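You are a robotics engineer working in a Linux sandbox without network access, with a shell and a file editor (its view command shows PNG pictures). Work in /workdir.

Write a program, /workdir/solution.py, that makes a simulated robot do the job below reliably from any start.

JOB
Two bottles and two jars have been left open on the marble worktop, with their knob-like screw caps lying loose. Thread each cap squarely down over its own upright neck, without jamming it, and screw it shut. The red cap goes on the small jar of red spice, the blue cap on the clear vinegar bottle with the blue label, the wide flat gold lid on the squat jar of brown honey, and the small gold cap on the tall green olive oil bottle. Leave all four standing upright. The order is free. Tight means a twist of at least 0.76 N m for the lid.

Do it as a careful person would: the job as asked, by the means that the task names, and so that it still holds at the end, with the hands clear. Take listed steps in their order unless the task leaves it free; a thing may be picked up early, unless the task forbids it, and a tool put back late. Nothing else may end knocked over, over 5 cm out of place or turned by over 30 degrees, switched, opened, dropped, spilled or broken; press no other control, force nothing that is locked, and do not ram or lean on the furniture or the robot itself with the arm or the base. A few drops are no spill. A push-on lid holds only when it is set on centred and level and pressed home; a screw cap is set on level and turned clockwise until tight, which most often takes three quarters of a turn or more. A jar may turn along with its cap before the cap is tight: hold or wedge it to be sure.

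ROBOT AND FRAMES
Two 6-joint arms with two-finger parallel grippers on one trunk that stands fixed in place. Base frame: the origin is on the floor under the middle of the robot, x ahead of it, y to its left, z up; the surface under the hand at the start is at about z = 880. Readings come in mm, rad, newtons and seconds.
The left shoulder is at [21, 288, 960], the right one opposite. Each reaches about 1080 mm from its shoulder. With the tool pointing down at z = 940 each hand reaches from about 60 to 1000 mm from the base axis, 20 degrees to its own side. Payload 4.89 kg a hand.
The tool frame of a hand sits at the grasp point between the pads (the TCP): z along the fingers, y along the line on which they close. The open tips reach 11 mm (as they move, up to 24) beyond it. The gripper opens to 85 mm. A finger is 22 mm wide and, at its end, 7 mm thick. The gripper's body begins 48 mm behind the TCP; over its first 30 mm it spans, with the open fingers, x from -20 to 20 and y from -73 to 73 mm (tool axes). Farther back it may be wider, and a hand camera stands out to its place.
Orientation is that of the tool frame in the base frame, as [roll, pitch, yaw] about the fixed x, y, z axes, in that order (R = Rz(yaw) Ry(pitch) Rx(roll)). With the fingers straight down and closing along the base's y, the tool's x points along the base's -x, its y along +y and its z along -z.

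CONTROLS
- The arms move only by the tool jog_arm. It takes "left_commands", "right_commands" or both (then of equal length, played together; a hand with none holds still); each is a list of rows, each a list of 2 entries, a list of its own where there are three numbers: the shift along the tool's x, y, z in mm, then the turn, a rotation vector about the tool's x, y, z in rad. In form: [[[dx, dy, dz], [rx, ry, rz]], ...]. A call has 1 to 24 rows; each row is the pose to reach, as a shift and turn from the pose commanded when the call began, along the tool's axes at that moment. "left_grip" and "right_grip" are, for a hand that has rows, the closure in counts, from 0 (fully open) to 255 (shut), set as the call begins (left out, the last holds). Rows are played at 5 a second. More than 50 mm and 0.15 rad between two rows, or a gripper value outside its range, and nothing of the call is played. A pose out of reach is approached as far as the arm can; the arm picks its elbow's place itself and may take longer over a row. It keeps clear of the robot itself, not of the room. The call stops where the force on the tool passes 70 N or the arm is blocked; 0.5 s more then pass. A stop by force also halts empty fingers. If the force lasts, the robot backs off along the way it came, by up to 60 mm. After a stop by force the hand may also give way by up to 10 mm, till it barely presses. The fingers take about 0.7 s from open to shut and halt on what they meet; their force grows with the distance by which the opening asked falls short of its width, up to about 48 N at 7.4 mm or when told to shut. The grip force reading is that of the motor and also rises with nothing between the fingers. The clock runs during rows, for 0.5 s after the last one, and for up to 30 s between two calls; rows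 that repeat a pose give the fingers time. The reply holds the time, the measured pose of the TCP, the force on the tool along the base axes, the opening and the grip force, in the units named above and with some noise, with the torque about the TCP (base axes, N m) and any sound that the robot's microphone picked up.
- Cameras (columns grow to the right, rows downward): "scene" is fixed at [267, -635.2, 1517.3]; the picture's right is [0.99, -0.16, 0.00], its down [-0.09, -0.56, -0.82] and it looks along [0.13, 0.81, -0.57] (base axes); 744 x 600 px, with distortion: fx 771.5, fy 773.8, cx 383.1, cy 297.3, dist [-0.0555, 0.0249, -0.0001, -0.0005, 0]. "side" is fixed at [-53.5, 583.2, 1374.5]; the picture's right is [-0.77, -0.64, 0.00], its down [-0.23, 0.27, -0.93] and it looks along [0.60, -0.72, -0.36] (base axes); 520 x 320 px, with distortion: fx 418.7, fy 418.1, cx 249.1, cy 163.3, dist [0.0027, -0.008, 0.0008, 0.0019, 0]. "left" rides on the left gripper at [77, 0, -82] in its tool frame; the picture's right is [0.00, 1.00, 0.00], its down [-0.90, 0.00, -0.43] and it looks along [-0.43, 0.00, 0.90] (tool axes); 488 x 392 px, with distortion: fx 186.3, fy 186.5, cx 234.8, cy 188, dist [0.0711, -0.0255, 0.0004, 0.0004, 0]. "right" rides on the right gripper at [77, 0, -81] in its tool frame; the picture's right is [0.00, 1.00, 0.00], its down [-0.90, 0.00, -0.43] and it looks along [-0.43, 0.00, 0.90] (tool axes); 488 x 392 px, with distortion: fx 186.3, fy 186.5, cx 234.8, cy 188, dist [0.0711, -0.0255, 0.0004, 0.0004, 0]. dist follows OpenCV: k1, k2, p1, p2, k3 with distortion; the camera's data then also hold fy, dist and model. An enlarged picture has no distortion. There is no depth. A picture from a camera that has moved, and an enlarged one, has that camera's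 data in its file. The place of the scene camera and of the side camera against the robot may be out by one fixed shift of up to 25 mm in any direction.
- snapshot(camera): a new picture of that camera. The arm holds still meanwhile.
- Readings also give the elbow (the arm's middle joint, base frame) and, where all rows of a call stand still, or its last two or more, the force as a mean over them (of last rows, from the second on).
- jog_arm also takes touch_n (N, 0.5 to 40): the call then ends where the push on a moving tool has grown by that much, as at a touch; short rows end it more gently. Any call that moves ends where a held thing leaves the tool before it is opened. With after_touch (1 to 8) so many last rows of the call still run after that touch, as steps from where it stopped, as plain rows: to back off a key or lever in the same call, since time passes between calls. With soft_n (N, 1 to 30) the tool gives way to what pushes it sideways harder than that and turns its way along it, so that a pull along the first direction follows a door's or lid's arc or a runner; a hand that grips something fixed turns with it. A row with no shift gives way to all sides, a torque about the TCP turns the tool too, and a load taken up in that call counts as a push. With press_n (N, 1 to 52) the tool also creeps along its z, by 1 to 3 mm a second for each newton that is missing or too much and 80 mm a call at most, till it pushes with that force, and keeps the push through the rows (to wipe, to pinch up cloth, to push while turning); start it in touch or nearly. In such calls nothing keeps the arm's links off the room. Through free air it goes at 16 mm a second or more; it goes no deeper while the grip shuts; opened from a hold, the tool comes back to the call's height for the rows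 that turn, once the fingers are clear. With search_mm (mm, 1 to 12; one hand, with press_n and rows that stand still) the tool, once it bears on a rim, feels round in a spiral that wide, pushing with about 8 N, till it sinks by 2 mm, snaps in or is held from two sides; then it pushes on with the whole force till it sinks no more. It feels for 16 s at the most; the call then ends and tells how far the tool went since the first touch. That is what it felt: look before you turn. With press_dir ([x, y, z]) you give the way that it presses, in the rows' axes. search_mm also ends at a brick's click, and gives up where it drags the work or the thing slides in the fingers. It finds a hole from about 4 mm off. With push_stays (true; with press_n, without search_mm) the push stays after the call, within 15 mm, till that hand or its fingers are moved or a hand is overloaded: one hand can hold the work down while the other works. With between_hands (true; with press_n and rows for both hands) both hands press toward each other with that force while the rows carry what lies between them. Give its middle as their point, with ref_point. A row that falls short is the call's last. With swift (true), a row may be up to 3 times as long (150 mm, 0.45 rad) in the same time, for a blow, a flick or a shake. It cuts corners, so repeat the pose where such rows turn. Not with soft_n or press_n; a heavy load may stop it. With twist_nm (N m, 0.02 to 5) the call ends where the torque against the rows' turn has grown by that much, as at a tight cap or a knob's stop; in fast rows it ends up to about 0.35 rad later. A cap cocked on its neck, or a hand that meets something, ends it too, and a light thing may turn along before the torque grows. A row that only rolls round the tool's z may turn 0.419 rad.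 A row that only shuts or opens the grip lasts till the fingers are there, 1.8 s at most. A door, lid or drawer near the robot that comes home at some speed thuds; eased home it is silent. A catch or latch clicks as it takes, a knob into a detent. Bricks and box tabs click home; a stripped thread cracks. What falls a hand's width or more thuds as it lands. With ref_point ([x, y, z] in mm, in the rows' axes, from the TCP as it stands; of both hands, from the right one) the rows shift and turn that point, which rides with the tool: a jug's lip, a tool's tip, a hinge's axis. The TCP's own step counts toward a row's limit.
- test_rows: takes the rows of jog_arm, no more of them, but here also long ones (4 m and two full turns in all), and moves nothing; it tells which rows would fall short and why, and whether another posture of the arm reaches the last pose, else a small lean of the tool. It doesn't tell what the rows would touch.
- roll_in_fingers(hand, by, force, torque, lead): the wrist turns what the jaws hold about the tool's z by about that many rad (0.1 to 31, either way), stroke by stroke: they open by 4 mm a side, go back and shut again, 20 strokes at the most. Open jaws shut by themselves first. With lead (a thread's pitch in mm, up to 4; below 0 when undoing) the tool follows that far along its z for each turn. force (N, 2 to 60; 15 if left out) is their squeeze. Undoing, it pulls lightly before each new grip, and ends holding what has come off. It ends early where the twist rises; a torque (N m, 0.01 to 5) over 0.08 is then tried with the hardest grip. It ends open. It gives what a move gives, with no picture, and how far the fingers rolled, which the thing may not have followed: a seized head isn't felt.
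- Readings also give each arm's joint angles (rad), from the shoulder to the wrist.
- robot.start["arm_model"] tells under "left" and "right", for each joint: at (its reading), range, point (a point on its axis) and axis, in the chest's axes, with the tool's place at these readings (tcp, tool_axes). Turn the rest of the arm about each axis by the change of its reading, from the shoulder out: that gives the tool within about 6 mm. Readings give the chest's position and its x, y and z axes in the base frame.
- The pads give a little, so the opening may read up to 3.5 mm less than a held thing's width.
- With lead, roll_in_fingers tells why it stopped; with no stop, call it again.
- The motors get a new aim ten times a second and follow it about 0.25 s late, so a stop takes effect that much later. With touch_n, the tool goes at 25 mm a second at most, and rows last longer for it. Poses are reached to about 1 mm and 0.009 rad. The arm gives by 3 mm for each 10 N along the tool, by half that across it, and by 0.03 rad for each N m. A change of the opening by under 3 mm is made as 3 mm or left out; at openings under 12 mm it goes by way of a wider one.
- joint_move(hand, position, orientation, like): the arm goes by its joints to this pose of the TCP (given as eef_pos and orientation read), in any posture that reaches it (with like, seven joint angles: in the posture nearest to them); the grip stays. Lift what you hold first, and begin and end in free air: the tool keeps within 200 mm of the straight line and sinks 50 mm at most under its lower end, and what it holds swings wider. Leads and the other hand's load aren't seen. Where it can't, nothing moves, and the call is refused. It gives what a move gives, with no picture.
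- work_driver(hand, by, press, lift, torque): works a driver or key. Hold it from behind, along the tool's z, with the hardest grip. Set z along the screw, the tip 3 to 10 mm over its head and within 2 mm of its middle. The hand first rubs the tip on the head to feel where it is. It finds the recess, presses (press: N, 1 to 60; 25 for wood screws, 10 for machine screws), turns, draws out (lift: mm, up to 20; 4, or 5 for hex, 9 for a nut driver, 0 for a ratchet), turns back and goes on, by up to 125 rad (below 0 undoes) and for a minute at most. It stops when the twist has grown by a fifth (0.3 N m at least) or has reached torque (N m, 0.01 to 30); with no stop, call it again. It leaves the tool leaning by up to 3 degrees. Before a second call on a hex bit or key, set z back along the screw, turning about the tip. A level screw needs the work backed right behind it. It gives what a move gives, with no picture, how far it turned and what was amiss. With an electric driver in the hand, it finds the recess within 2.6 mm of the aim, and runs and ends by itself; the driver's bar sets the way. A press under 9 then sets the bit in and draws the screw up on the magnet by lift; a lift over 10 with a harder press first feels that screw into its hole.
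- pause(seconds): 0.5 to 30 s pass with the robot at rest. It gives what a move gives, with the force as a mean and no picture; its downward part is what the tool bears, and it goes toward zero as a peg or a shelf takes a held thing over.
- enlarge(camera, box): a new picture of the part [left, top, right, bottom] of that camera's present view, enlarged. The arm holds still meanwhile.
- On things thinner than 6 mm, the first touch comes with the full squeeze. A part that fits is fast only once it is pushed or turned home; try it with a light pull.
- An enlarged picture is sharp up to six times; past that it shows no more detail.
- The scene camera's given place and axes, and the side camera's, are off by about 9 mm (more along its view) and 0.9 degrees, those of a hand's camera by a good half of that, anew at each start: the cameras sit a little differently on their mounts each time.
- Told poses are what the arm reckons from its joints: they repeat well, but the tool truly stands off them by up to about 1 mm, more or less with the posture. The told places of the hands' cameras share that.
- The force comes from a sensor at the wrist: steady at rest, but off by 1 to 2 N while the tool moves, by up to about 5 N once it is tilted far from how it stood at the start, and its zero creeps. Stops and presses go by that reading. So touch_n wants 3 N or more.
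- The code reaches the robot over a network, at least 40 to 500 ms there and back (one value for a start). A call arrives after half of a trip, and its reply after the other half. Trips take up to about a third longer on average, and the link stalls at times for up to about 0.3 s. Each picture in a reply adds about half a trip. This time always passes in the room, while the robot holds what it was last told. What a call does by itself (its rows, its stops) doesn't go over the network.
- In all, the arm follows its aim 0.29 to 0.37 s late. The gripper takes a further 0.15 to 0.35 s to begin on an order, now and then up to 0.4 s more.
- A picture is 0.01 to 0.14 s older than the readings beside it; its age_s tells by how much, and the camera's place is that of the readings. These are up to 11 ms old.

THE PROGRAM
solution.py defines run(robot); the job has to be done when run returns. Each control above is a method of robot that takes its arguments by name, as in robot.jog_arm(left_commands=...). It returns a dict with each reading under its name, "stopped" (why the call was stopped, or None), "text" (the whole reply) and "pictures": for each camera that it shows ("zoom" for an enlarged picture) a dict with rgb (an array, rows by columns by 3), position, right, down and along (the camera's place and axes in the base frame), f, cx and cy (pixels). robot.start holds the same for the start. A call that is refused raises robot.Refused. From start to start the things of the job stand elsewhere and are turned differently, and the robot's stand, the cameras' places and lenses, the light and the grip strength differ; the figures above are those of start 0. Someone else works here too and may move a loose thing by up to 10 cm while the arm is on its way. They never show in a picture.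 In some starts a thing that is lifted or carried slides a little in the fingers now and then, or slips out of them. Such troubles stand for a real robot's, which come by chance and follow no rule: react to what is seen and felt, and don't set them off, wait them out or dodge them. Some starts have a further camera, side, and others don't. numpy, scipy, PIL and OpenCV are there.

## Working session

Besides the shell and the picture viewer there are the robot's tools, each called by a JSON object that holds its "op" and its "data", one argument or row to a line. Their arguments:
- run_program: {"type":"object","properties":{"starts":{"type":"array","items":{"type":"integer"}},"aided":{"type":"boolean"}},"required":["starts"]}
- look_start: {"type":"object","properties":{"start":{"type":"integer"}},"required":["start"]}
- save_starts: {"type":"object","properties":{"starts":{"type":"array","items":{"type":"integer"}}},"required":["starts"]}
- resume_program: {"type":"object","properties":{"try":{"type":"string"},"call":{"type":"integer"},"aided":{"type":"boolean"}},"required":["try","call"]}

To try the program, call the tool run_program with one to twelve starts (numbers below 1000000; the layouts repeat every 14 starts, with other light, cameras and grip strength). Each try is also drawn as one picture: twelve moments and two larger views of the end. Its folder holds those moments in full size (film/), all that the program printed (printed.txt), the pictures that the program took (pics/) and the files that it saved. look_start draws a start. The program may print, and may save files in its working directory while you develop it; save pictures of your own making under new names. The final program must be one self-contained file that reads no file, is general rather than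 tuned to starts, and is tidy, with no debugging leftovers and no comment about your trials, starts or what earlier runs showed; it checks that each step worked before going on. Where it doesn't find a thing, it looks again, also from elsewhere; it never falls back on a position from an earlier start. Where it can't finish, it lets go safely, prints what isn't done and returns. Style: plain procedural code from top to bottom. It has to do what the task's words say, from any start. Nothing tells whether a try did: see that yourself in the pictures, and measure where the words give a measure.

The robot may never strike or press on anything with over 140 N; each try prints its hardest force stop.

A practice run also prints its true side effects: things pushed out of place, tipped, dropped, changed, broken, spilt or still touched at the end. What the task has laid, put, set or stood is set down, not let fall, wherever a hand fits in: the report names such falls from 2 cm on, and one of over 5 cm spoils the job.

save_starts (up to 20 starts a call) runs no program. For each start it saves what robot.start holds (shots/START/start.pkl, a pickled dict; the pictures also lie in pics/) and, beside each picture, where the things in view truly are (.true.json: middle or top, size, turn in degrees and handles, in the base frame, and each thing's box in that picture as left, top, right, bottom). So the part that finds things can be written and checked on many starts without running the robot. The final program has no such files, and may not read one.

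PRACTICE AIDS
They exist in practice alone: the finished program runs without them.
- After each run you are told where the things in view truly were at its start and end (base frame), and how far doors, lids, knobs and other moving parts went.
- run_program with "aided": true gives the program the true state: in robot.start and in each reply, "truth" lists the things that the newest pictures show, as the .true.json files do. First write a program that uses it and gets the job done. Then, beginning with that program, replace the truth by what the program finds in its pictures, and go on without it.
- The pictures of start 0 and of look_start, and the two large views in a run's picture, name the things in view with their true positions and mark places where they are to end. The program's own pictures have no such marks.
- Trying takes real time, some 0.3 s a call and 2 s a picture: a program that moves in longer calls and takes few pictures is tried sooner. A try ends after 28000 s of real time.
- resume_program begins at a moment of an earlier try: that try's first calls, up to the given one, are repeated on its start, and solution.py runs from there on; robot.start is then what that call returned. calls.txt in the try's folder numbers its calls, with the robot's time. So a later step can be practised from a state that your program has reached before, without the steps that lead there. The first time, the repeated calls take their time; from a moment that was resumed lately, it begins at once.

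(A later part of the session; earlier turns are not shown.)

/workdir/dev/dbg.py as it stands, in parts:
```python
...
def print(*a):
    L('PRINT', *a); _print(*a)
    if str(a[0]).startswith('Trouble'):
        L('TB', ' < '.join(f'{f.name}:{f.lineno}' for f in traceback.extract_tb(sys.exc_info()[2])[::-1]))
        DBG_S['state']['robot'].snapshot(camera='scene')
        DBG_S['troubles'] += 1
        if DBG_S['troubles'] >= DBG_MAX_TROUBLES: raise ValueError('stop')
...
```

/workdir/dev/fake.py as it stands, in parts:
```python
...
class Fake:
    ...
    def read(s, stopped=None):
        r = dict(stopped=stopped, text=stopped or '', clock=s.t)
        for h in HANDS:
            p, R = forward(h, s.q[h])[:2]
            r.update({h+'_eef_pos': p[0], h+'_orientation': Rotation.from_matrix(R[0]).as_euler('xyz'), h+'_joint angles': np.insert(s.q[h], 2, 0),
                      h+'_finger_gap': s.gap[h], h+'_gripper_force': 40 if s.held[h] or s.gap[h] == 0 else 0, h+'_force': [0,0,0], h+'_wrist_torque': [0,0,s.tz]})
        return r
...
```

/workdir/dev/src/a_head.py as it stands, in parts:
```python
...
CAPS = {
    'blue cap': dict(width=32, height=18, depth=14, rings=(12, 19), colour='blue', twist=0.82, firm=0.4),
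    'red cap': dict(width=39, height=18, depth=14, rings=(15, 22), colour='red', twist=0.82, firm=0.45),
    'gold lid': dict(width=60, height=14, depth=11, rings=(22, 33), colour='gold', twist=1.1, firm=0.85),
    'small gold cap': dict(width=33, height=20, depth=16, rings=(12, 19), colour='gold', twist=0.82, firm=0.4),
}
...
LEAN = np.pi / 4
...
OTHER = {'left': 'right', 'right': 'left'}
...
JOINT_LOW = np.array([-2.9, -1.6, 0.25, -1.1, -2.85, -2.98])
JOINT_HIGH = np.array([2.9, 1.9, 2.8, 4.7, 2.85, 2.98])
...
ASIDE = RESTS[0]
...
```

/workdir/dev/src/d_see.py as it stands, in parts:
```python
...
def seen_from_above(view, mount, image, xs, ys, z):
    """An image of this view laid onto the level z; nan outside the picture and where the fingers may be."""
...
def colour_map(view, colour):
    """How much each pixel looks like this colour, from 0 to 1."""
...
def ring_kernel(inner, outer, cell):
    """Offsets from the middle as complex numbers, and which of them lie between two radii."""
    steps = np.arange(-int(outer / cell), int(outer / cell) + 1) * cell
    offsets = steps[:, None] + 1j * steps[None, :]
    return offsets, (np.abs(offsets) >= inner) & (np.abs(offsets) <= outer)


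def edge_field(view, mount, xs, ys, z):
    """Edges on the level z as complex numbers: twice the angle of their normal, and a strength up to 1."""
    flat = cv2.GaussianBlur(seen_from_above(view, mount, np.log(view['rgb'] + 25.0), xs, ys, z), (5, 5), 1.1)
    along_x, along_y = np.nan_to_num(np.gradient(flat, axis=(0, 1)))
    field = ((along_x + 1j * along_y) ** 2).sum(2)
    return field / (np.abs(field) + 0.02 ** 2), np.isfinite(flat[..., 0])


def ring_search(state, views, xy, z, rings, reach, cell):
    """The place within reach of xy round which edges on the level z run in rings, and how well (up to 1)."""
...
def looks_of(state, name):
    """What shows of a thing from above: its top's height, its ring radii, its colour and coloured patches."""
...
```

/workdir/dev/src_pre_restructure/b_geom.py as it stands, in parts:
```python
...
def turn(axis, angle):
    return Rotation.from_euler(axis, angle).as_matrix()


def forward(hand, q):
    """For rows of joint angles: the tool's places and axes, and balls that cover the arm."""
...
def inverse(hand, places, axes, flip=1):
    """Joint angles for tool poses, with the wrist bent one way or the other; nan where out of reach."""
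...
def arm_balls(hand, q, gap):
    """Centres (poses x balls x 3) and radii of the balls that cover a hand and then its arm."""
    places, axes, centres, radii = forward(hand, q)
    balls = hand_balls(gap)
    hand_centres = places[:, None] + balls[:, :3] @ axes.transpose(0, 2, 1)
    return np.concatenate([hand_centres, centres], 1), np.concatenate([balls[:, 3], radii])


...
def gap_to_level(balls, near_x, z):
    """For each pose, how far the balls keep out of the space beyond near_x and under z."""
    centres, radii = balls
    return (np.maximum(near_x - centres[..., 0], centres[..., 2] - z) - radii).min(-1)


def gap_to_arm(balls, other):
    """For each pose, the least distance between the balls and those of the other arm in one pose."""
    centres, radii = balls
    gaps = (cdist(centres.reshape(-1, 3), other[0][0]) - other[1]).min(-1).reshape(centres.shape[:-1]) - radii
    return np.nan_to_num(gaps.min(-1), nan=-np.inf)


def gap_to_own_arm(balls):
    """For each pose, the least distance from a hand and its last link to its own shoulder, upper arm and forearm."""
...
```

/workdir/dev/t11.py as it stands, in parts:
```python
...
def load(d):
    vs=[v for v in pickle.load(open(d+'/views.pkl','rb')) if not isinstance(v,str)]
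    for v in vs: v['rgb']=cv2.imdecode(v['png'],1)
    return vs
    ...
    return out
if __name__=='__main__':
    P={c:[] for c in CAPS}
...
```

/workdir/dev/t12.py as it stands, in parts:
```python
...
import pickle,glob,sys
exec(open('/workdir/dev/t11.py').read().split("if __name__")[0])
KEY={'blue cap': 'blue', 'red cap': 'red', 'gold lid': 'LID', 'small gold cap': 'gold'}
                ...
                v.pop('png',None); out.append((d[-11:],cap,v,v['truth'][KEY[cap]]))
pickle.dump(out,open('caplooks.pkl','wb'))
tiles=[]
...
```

View /workdir/dev/m_caps.png

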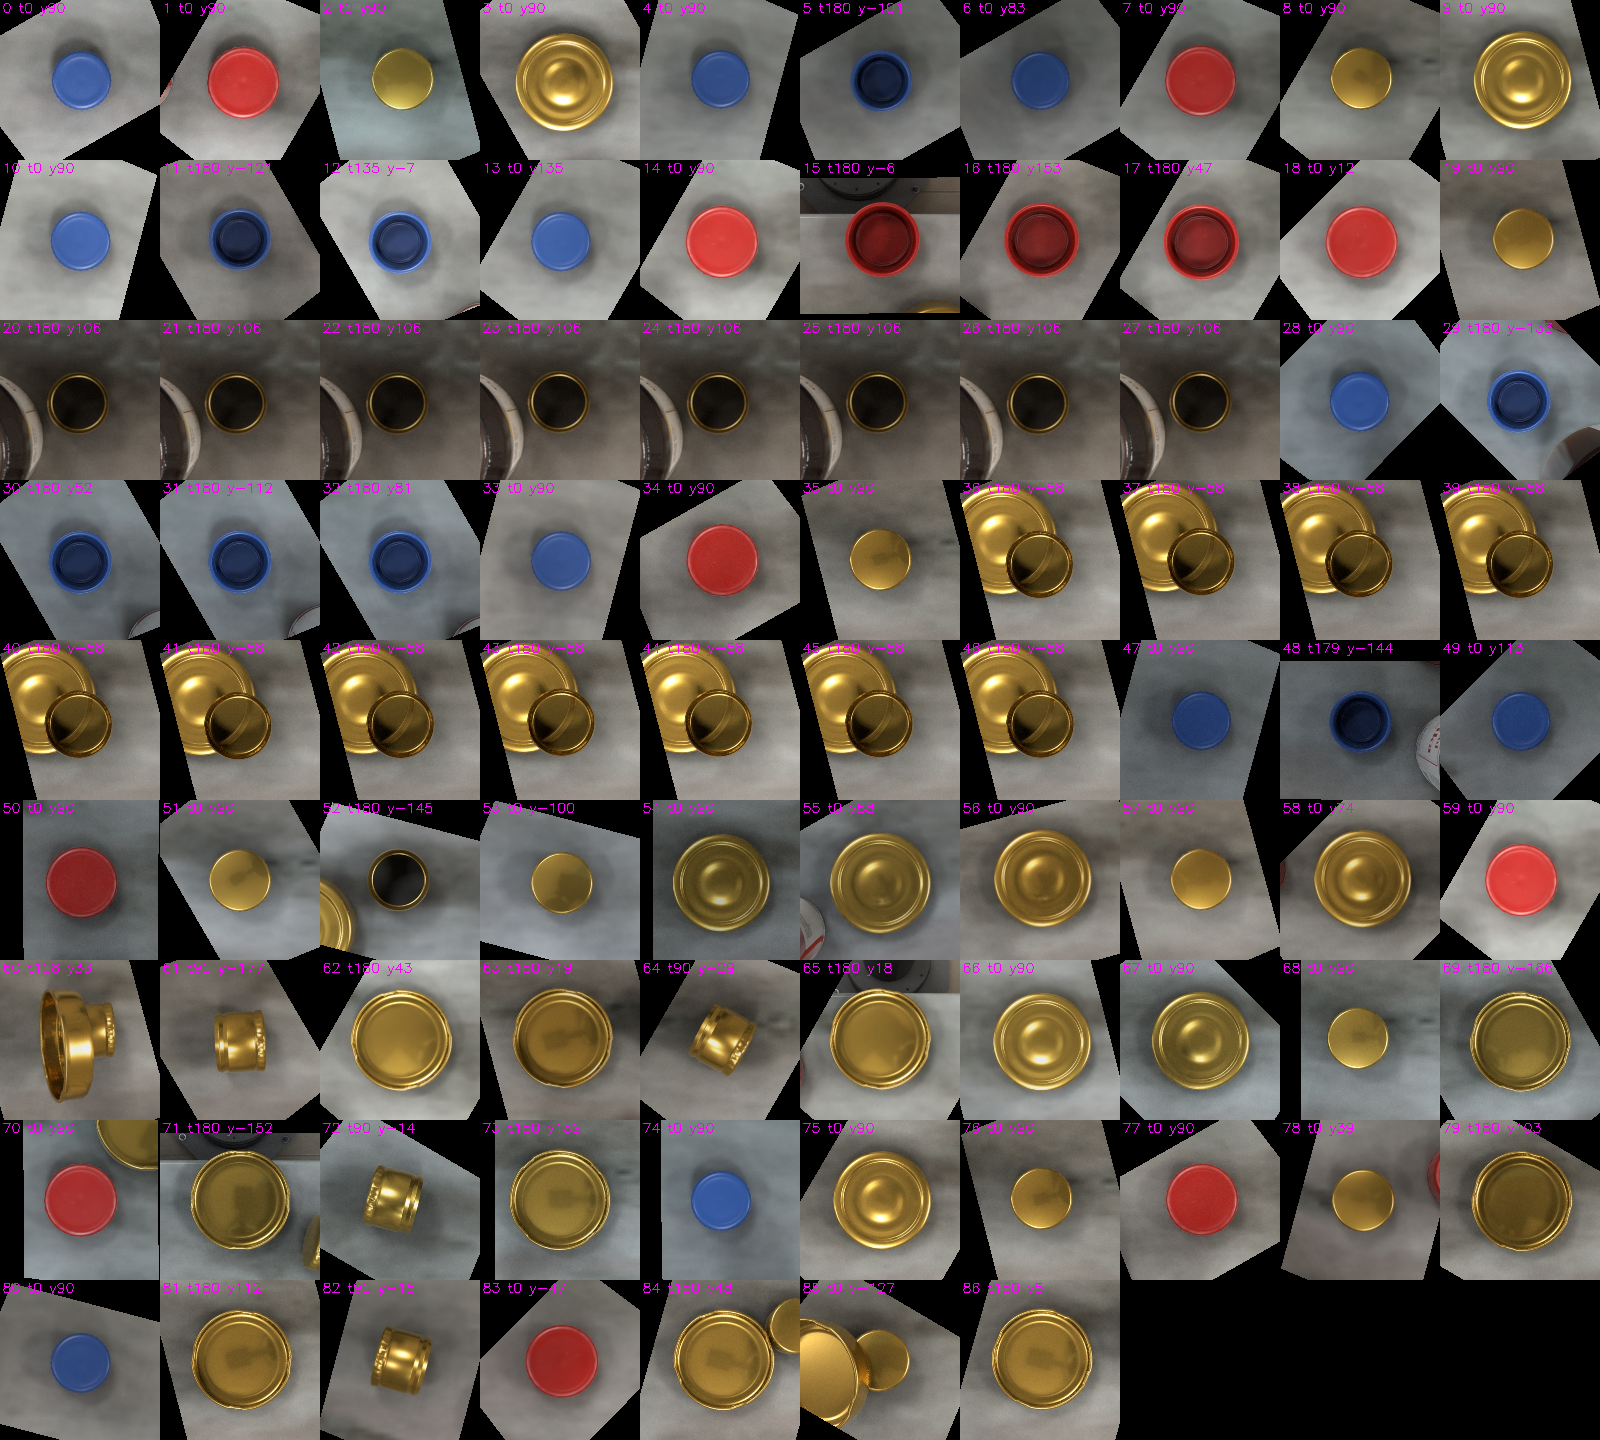

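```bash
cd /workdir/dev; cat > t13.py <<'E'
import pickle
exec(open('/workdir/dev/t11.py').read().split("if __name__")[0])
for i,(d,cap,v,t) in enumerate(pickle.load(open('caplooks.pkl','rb'))):
    if i in range(21,28) or i in range(37,47): continue
    st=dict(mount=v['mount'],table=v['table'],capped=set(),place=v['place'])
    top,rings=looks_of(st,cap)[:2]
    xy,r=ring_search(st,[v],v['place'][cap],st['table']+top,rings,12,0.25)
    offsets, inside = ring_kernel(0, CAPS[cap]['width']*0.6, 0.5)
    span = offsets[:, 0].real
    f = edge_field(v, st['mount'][v['hand']], xy[0] + span, xy[1] + span, st['table'] + 0.6*CAPS[cap]['width'])[0][inside]
    m2=np.sum(f*abs(f))/np.sum(abs(f)**2); m4=np.sum(f**2)/np.sum(abs(f)**2)
    span, xy0 = np.arange(-45, 45, 0.5), st['place'][cap]
    flat = seen_from_above(v, st['mount'][v['hand']], colour_map(v, CAPS[cap]['colour']), xy0[0] + span, xy0[1] + span, st['table'] + 0.6 * CAPS[cap]['width'])
    labels = cv2.connectedComponents((flat > 0.4).astype(np.uint8))[1]
    blob = np.argmax(np.bincount(labels[60:120, 60:120].ravel(), minlength=2)[1:]) + 1
    pts=(span[np.argwhere(labels == blob)] + xy0).astype(np.float32)
    if len(pts)<3: print(i,cap,'none'); continue
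    middle, sides, angle = cv2.minAreaRect(pts)
    print(i,cap[:9].ljust(9),'t',t[4],'y',t[3],'round %.2f m2 %.2f@%.0f m4 %.2f@%.0f'%(r,abs(m2),np.degrees(np.angle(m2))/2,abs(m4),np.degrees(np.angle(m4))/4),'box',np.round(sides,1),round(angle),'fill %.2f'%(cv2.contourArea(cv2.convexHull(pts))/np.prod(sides)),'err',np.round(np.array(middle)-t[:2],1), np.round(xy-t[:2],1))
E
python3 t13.py
```

```text
0 blue cap  t 0 y 90.0 round 0.51 m2 0.09@3 m4 0.08@19 box [29.5 29.5] 63 fill 0.79 err [0. 0.] [-0.9 -0.3]
1 red cap   t 0 y 90.0 round 0.60 m2 0.14@-17 m4 0.03@-19 box [36.  35.5] 90 fill 0.79 err [ 0.2 -0. ] [-0.6  0.1]
2 small gol t 0 y 90.0 round 0.36 m2 0.28@-5 m4 0.14@-17 box [31.  30.5] 0 fill 0.80 err [-0.5 -0.7] [-1.3 -0.4]
3 gold lid  t 0 y 90.0 round 0.62 m2 0.22@-3 m4 0.04@-12 box [48.5 48.5] 90 fill 0.80 err [-0.1 -0.3] [-0.2  0.2]
4 blue cap  t 0 y 90.0 round 0.50 m2 0.06@-6 m4 0.07@7 box [29. 29.] 90 fill 0.81 err [ 0.2 -0.7] [-0.4 -0.8]
5 blue cap  t 180 y -101.0 round 0.61 m2 0.05@27 m4 0.02@20 box [31.  30.5] 90 fill 0.80 err [-0.2  0. ] [-0.1 -0.2]
6 blue cap  t 0 y 83.0 round 0.47 m2 0.06@47 m4 0.07@17 box [29. 29.] 90 fill 0.81 err [-0.3 -0.4] [-0.4 -0.5]
7 red cap   t 0 y 90.0 round 0.60 m2 0.14@-14 m4 0.04@-16 box [35.4 35.5] 8 fill 0.79 err [ 0.5 -0.9] [ 0.2 -1. ]
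8 small gol t 0 y 90.0 round 0.37 m2 0.20@-13 m4 0.15@-21 box [30.9 30.9] 63 fill 0.79 err [0.4 0.2] [-0.4  0.3]
9 gold lid  t 0 y 90.0 round 0.64 m2 0.20@-2 m4 0.07@-16 box [48.8 48.8] 45 fill 0.79 err [ 0.2 -0.2] [-0.2 -0.2]
10 blue cap  t 0 y 90.0 round 0.52 m2 0.07@-2 m4 0.06@13 box [29.7 29.7] 27 fill 0.79 err [0.1 0. ] [-0.3 -0.1]
11 blue cap  t 180 y -121.0 round 0.61 m2 0.07@-15 m4 0.04@-27 box [31. 31.] 90 fill 0.80 err [-2.   0.8] [-2.1  1. ]
12 blue cap  t 135 y -7.0 round 0.64 m2 0.05@7 m4 0.05@38 box [31.5 31. ] 90 fill 0.80 err [11.6  5.3] [11.6  5.2]
13 blue cap  t 0 y 135.0 round 0.52 m2 0.03@-44 m4 0.04@-3 box [29.5 30. ] 90 fill 0.79 err [-0.3 -0.6] [-0.3 -0.6]
14 red cap   t 0 y 90.0 round 0.62 m2 0.15@-14 m4 0.05@-13 box [36.  35.5] 90 fill 0.80 err [-0.4 -0. ] [-0.3  0.3]
15 red cap   t 180 y -6.0 round 0.70 m2 0.08@30 m4 0.03@24 box [37. 37.] 90 fill 0.80 err [-1.3  0.1] [-1.1  0.1]
16 red cap   t 180 y 153.0 round 0.72 m2 0.06@2 m4 0.04@42 box [37.  36.5] 90 fill 0.81 err [-1.6  0.1] [-1.7  0.1]
17 red cap   t 180 y 47.0 round 0.77 m2 0.05@3 m4 0.03@44 box [37.5 37.5] 90 fill 0.80 err [-0.3 -0.3] [-0.2 -0.2]
18 red cap   t 0 y 12.0 round 0.62 m2 0.05@39 m4 0.04@-27 box [36.1 35.7] 45 fill 0.79 err [-0.1  0.5] [0.1 0.6]
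19 small gol t 0 y 90.0 round 0.38 m2 0.25@2 m4 0.09@-16 box [30.6 30.6] 27 fill 0.79 err [-1.2 -0. ] [-1.8  0.4]
20 small gol t 180 y 106.0 round 0.57 m2 0.06@38 m4 0.02@-20 box [31.1 30.4] 45 fill 0.79 err [-0.8 -0.3] [-0.7 -0.1]
28 blue cap  t 0 y 90.0 round 0.49 m2 0.08@-5 m4 0.04@-13 box [30.1 29.8] 82 fill 0.79 err [0.5 0.1] [ 0.2 -0.1]
29 blue cap  t 180 y -133.0 round 0.62 m2 0.05@-11 m4 0.03@-35 box [31.5 31.5] 90 fill 0.80 err [-0.3  0.2] [-0.1 -0. ]
30 blue cap  t 180 y 52.0 round 0.62 m2 0.05@4 m4 0.01@17 box [31.5 31. ] 90 fill 0.80 err [ 0.9 -0. ] [0.9 0. ]
31 blue cap  t 180 y -112.0 round 0.62 m2 0.04@10 m4 0.04@18 box [31.5 31.5] 90 fill 0.79 err [ 0.4 -0.5] [ 0.5 -0.5]
32 blue cap  t 180 y 81.0 round 0.64 m2 0.06@4 m4 0.01@18 box [31.5 31.5] 45 fill 0.79 err [0.  0.1] [ 0.  -0.2]
33 blue cap  t 0 y 90.0 round 0.49 m2 0.04@3 m4 0.07@3 box [30.  29.5] 0 fill 0.80 err [0.5 0.2] [-0.1 -0. ]
34 red cap   t 0 y 90.0 round 0.58 m2 0.08@10 m4 0.04@-1 box [35.9 35.9] 23 fill 0.79 err [-0.6  0.5] [-0.8  0.6]
35 small gol t 0 y 90.0 round 0.36 m2 0.18@-8 m4 0.10@-20 box [30.8 30.8] 72 fill 0.79 err [-0.7 -0.1] [-1.2  0.1]
36 small gol t 180 y -58.0 round 0.53 m2 0.08@26 m4 0.05@26 box [60.8 47.1] 14 fill 0.81 err [-12.2 -10.1] [-0.5 -0.1]
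47 blue cap  t 0 y 90.0 round 0.43 m2 0.07@-2 m4 0.05@1 box [29.5 29.5] 90 fill 0.79 err [-0.2 -0.2] [-0.3 -0. ]
48 blue cap  t 179 y -144.0 round 0.59 m2 0.03@25 m4 0.02@-34 box [31.  30.5] 90 fill 0.81 err [-0.  -0.1] [-0. -0.]
49 blue cap  t 0 y 113.0 round 0.46 m2 0.07@40 m4 0.02@14 box [29.5 29.5] 90 fill 0.80 err [-0.8 -0.4] [-0.8 -0.6]
50 red cap   t 0 y 90.0 round 0.58 m2 0.08@-17 m4 0.01@22 box [35.8 35.7] 68 fill 0.79 err [-0.1  0.1] [0.2 0.2]
51 small gol t 0 y 90.0 round 0.38 m2 0.16@6 m4 0.08@-25 box [30.5 31. ] 90 fill 0.80 err [-0.1  0. ] [-0.5  0.3]
52 small gol t 180 y -145.0 round 0.62 m2 0.18@39 m4 0.03@1 box [30.4 30.8] 45 fill 0.79 err [-0.1  0. ] [0.  0.2]
53 small gol t 0 y -100.0 round 0.42 m2 0.08@26 m4 0.01@17 box [30.5 30.5] 90 fill 0.80 err [-0.3 -0.2] [ 0.2 -0. ]
54 gold lid  t 0 y 90.0 round 0.58 m2 0.18@4 m4 0.06@-3 box [48.8 48.4] 45 fill 0.79 err [-0.2 -0.5] [ 0.2 -0.3]
55 gold lid  t 0 y 88.0 round 0.60 m2 0.10@46 m4 0.03@16 box [50. 50.] 90 fill 0.79 err [ 0.2 -0.6] [ 0.5 -0.6]
56 gold lid  t 0 y 90.0 round 0.58 m2 0.15@18 m4 0.07@5 box [48.5 48. ] 90 fill 0.80 err [-0.5  0.9] [-0.7  0.8]
57 small gol t 0 y 90.0 round 0.38 m2 0.26@3 m4 0.07@-16 box [30.5 30.5] 90 fill 0.79 err [-0.5 -0.7] [-0.9 -0.4]
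58 gold lid  t 0 y 74.0 round 0.60 m2 0.15@2 m4 0.06@-10 box [48.4 48.1] 45 fill 0.80 err [-1.   1.1] [-1.1  1.1]
59 red cap   t 0 y 90.0 round 0.62 m2 0.14@-13 m4 0.05@-13 box [36. 36.] 90 fill 0.79 err [-0.2  0.8] [-0.   0.9]
60 gold lid  t 108 y 36.0 round 0.13 m2 0.07@80 m4 0.35@5 box [37.5 56. ] 90 fill 0.79 err [0.4 6.9] [0.6 8.5]
61 small gol t 90 y -177.0 round 0.28 m2 0.04@26 m4 0.24@7 box [30.  25.6] 2 fill 0.94 err [-1.  -2.5] [-0.5 -2.3]
62 gold lid  t 180 y 43.0 round 0.68 m2 0.15@-7 m4 0.06@-26 box [50.  49.8] 14 fill 0.80 err [-0.   0.9] [0.1 0.7]
63 gold lid  t 180 y 19.0 round 0.58 m2 0.15@4 m4 0.05@30 box [48.9 49.3] 81 fill 0.81 err [-1.4 -0.2] [-1.  -0.1]
64 small gol t 90 y -29.0 round 0.29 m2 0.14@-12 m4 0.20@-29 box [25.7 30. ] 63 fill 0.95 err [-1.1 -1.7] [-2.7 -1.6]
65 gold lid  t 180 y 18.0 round 0.68 m2 0.09@8 m4 0.02@-24 box [49.9 50. ] 81 fill 0.80 err [0.6 0. ] [1.  0.4]
66 gold lid  t 0 y 90.0 round 0.63 m2 0.20@3 m4 0.07@-2 box [48.5 48.5] 90 fill 0.80 err [0.3 0. ] [0.4 0.1]
67 gold lid  t 0 y 90.0 round 0.59 m2 0.19@10 m4 0.03@5 box [49.  48.5] 90 fill 0.79 err [0.1 0.6] [-0.   0.5]
68 small gol t 0 y 90.0 round 0.35 m2 0.23@-5 m4 0.10@-11 box [30.5 30.5] 90 fill 0.80 err [-1.   0.5] [-1.4  0.4]
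69 gold lid  t 180 y -166.0 round 0.61 m2 0.16@7 m4 0.06@20 box [49.7 49.6] 75 fill 0.81 err [-0.2  0.6] [-0.   0.3]
70 red cap   t 0 y 90.0 round 0.60 m2 0.07@-7 m4 0.03@11 box [36.5 36. ] 90 fill 0.79 err [-0.3  1.2] [-0.2  1.1]
71 gold lid  t 180 y -152.0 round 0.58 m2 0.08@10 m4 0.02@-21 box [49.5 49.5] 90 fill 0.81 err [0.2 1.3] [0.3 0.8]
72 small gol t 90 y -14.0 round 0.26 m2 0.13@-4 m4 0.23@-16 box [26.  29.8] 76 fill 0.95 err [0.6 3. ] [1.2 3.7]
73 gold lid  t 180 y 159.0 round 0.58 m2 0.07@10 m4 0.03@44 box [49.7 49.7] 40 fill 0.80 err [-0.9 -0. ] [-0.4 -0.3]
74 blue cap  t 0 y 90.0 round 0.51 m2 0.08@-39 m4 0.04@19 box [30.2 30.2] 9 fill 0.79 err [0.1 0.8] [-0.1  0.7]
75 gold lid  t 0 y 90.0 round 0.60 m2 0.19@-2 m4 0.07@-10 box [48.7 48.7] 27 fill 0.79 err [-0.8  0.1] [-0.9  0.3]
76 small gol t 0 y 90.0 round 0.36 m2 0.18@-7 m4 0.08@-17 box [30.5 31. ] 90 fill 0.79 err [-0.8  0.3] [-1.3  0.4]
77 red cap   t 0 y 90.0 round 0.57 m2 0.09@12 m4 0.05@2 box [35.5 36. ] 90 fill 0.79 err [-0.7  0.4] [-0.6  0.6]
78 small gol t 0 y 39.0 round 0.43 m2 0.21@0 m4 0.07@1 box [31.1 30.9] 27 fill 0.79 err [0.4 0.3] [0.2 0.9]
79 gold lid  t 180 y 103.0 round 0.61 m2 0.12@22 m4 0.01@5 box [49.7 49.7] 74 fill 0.80 err [ 0.  -0.2] [ 0.1 -0.2]
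80 blue cap  t 0 y 90.0 round 0.48 m2 0.03@-23 m4 0.01@13 box [30.  29.5] 90 fill 0.80 err [ 1.1 -0.2] [ 1.1 -0.1]
81 gold lid  t 180 y 112.0 round 0.57 m2 0.17@10 m4 0.03@10 box [49.6 49.7] 83 fill 0.81 err [-1.  -0.5] [-1.   0.2]
82 small gol t 90 y -15.0 round 0.29 m2 0.09@-21 m4 0.26@-15 box [26.3 30.2] 75 fill 0.95 err [1.5 2.6] [1.5 3.8]
83 red cap   t 0 y -47.0 round 0.60 m2 0.06@35 m4 0.03@21 box [36. 36.] 90 fill 0.80 err [ 0.2 -0.2] [-0.1 -0.1]
84 gold lid  t 180 y 48.0 round 0.58 m2 0.08@11 m4 0.06@-32 box [50.3 72. ] 9 fill 0.77 err [-2.6 10.1] [-1.4 -0.3]
85 small gol t 0 y -127.0 round 0.28 m2 0.09@85 m4 0.13@18 box [62.3 52.2] 81 fill 0.74 err [  7.4 -16.6] [-0.4  1.4]
86 gold lid  t 180 y 5.0 round 0.58 m2 0.15@7 m4 0.04@-19 box [49.7 49.8] 67 fill 0.80 err [-1.2  0.3] [-1.   0.1]
```

```bash
cd /workdir/dev; cat > t14.py <<'E'
for f in ('a_head','b_geom','c_move','d_see','e_plan'): exec(open(f'/workdir/dev/src/{f}.py').read())
np.set_printoptions(suppress=True,linewidth=200,precision=2)
# failing poses
for hand,p,yaw in (('left',(295,-141,1037),1.30),('right',(339.7,187.8,1034),-0.9),('left',(360.5,-208,1241),-2.57)):
    for s in (1,-1):
        axes=turn('z',yaw)@turn('y',s*LEAN)@turn('x',np.pi)
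        q=inverse(hand,p,axes)
        if np.isfinite(q).all(): print(hand,s,q,gap_to_arm(arm_balls(hand,q,40),arm_balls(OTHER[hand],ASIDE,85)))
res=[]
for x,y,z,el,az in itertools.product((400,450,500,550),(-100,-50,0,50,100),(1280,1330,1380,1430),(0,20,45,65,90),range(-180,180,30)):
    if el==90 and az: continue
    d=np.array([np.cos(np.radians(el))*np.cos(np.radians(az)),np.cos(np.radians(el))*np.sin(np.radians(az)),np.sin(np.radians(el))])
    a=np.cross(d,[0.3,0.5,0.1]); a/=np.linalg.norm(a)
    A=np.column_stack([a,np.cross(d,a),d]); P=np.array([x,y,z],float)
    for fg,ft in itertools.product((1,-1),(1,-1)):
        g=inverse('left',P,A,fg)[0]
        if not np.isfinite(g).all(): continue
        g[5]=0
        p,ax=[v[0] for v in forward('left',g)[:2]]
        T=[inverse('right',[p+32*d,p+110*d],ax@turn('z',s*np.pi/2)@turn('x',np.pi),ft) for s in (1,-1)]
        T=[t for t in T if np.isfinite(t).all()]
        if not T: continue
        t=min(T,key=lambda t:abs(t[0,5]))
        bg,bt=arm_balls('left',g,60),arm_balls('right',t,60)
        low=min(gap_to_level(bg,230,880).min(),gap_to_level(bt,230,880).min())
        low=min(np.min(np.where(b[0][...,0]+b[1]>300,b[0][...,2]-b[1]-880,999)) for b in (bg,bt))
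        own=min(gap_to_own_arm(bg).min(),gap_to_own_arm(bt).min())
        bend=min(abs(np.sin(g[4])),abs(np.sin(t[:,4])).min())
        lim=min((g-JOINT_LOW).min(),(JOINT_HIGH-g).min(),(t-JOINT_LOW).min(),(JOINT_HIGH-t).min())
        if low>320 and own>30 and bend>0.6 and lim>0.35:
            res.append((np.abs(g-ASIDE)[:5].max()+np.abs(t[1]-ASIDE)[:5].max()+z/200,x,y,z,el,az,fg,ft,round(low),round(own),round(bend,2),g,t[1]))
res.sort(key=lambda r:r[0]); print(len(res))
for r in res[:25]: print(*r)
E
python3 t14.py
```

```text
left 1 [[ 0.67  0.1   2.04  2.51  0.86 -1.03]] [139.23]
left -1 [[ 1.14  0.68  0.95  0.98  2.05 -0.54]] [23.64]
right 1 [[ 0.67  0.33  1.65  1.98  0.79 -1.58]] [145.75]
right -1 [[ 1.16  0.69  0.99  1.23  2.24 -0.92]] [2.38]
left 1 [[1.17 0.65 0.58 1.06 2.34 1.82]] [5.95]
left -1 [[0.68 0.52 0.75 0.98 0.83 1.14]] [180.73]
58
10.215506484366458 450 -100 1430 45 -120 -1 1 323 63 0.71 [ 0.44  0.27  1.6   1.96 -0.79  0.  ] [-0.11 -0.29  1.08  1.17  0.86 -1.14]
10.22321157335208 400 -100 1430 45 -120 -1 1 323 63 0.71 [ 0.48  0.18  1.71  1.94 -0.79  0.  ] [-0.14 -0.38  1.12  1.09  0.85 -1.12]
10.2471451051016 400 0 1380 20 -150 1 1 343 53 0.72 [ 0.3   0.69  0.63 -0.74  0.81  0.  ] [ 0.82 -0.48  1.87  2.6   1.85 -1.11]
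10.281583286423386 400 50 1380 20 -150 1 1 367 57 0.77 [ 0.22  0.6   0.78 -0.65  0.88  0.  ] [ 0.95 -0.35  1.8   2.64  1.97 -1.11]
10.304186029948923 400 100 1380 20 -150 1 1 368 49 0.82 [ 0.13  0.53  0.89 -0.59  0.96  0.  ] [ 1.04 -0.23  1.71  2.66  2.05 -1.12]
10.359243114593745 450 -50 1430 45 -90 -1 1 323 63 0.71 [ 0.38 -0.01  1.81  1.45 -0.85  0.  ] [-0.03  0.07  0.63  0.67  0.79 -1.11]
10.374617085468863 400 -50 1430 45 -90 -1 1 323 63 0.71 [ 0.42 -0.1   1.89  1.4  -0.87  0.  ] [-0.04 -0.05  0.75  0.67  0.79 -1.06]
10.386224938394664 450 0 1430 45 -90 -1 1 323 64 0.71 [ 0.27 -0.08  1.9   1.56 -0.82  0.  ] [ 0.09  0.09  0.67  0.85  0.79 -1.06]
10.398342087595896 400 -100 1430 45 -90 -1 1 323 63 0.71 [ 0.52 -0.01  1.79  1.32 -0.91  0.  ] [-0.19 -0.03  0.68  0.46  0.8  -1.16]
10.408744953088059 400 0 1430 45 -90 -1 1 323 64 0.71 [ 0.31 -0.18  1.99  1.51 -0.83  0.  ] [ 0.11 -0.03  0.79  0.87  0.79 -1.  ]
10.48116680005156 450 50 1430 45 -90 -1 1 323 64 0.72 [ 0.16 -0.14  1.99  1.69 -0.8   0.  ] [ 0.21  0.12  0.67  1.    0.81 -1.05]
10.512454019860904 400 50 1430 45 -90 -1 1 323 64 0.72 [ 0.18 -0.26  2.07  1.63 -0.8   0.  ] [ 0.24  0.    0.8   1.04  0.81 -0.98]
10.578350248764568 450 100 1430 45 -90 -1 1 323 63 0.71 [ 0.04 -0.19  2.06  1.83 -0.79  0.  ] [ 0.32  0.18  0.63  1.11  0.84 -1.08]
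10.61700590838329 400 100 1430 45 -90 -1 1 323 63 0.71 [ 0.04 -0.32  2.15  1.79 -0.79  0.  ] [ 0.36  0.06  0.78  1.18  0.85 -1.02]
10.668493396081745 400 -100 1430 20 -150 -1 1 320 62 0.63 [ 0.45  0.54  1.19  2.73 -0.68  0.  ] [ 0.28 -0.74  1.83  2.29  1.34 -1.19]
10.68945376620108 400 100 1380 0 -150 1 1 354 60 0.8 [ 0.12  0.51  0.68 -0.39  0.93  0.  ] [ 1.07 -0.14  1.97  3.4   2.12  1.57]
10.70745200467012 400 100 1430 20 -150 1 1 375 49 0.82 [ 0.13  0.57  0.7  -0.74  0.96  0.  ] [ 1.04 -0.21  1.57  2.53  2.05 -1.12]
10.756045928549351 400 -100 1380 20 -60 -1 1 368 62 0.63 [ 0.61 -0.14  1.68  0.36 -1.16  0.  ] [-0.2   0.27  0.7  -0.09  0.79 -1.36]
10.893929301972413 400 -50 1280 0 -150 1 -1 331 62 0.64 [ 0.36  0.64  0.73 -0.2   0.69  0.  ] [ 0.64 -0.6   1.99 -0.18 -1.69  1.57]
11.050868858694258 400 0 1280 0 -150 1 -1 331 63 0.69 [ 0.28  0.55  0.87 -0.15  0.76  0.  ] [ 0.85 -0.45  1.92 -0.09 -1.9   1.57]
11.143555017313307 400 50 1280 0 -150 1 -1 331 64 0.75 [ 0.2   0.49  0.97 -0.11  0.85  0.  ] [ 0.98 -0.31  1.84 -0.04 -2.03  1.57]
11.149503065701344 450 100 1280 0 -150 1 -1 331 65 0.81 [ 0.11  0.57  0.84 -0.16  0.94  0.  ] [ 0.94 -0.15  1.72  0.   -1.99  1.57]
11.206537398084283 400 100 1280 0 -150 1 -1 331 60 0.8 [ 0.12  0.43  1.05 -0.09  0.93  0.  ] [ 1.07 -0.17  1.74 -0.   -2.12  1.57]
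11.338035713439314 400 -50 1380 0 -150 -1 1 334 62 0.64 [ 0.36  0.62  1.02  3.21 -0.69  0.  ] [ 0.64 -0.62  2.26  3.21  1.69  1.57]
11.454820250112231 400 0 1330 0 -150 1 -1 369 63 0.69 [ 0.28  0.59  0.68 -0.3   0.76  0.  ] [ 0.85 -0.43  1.78 -0.21 -1.9   1.57]
```

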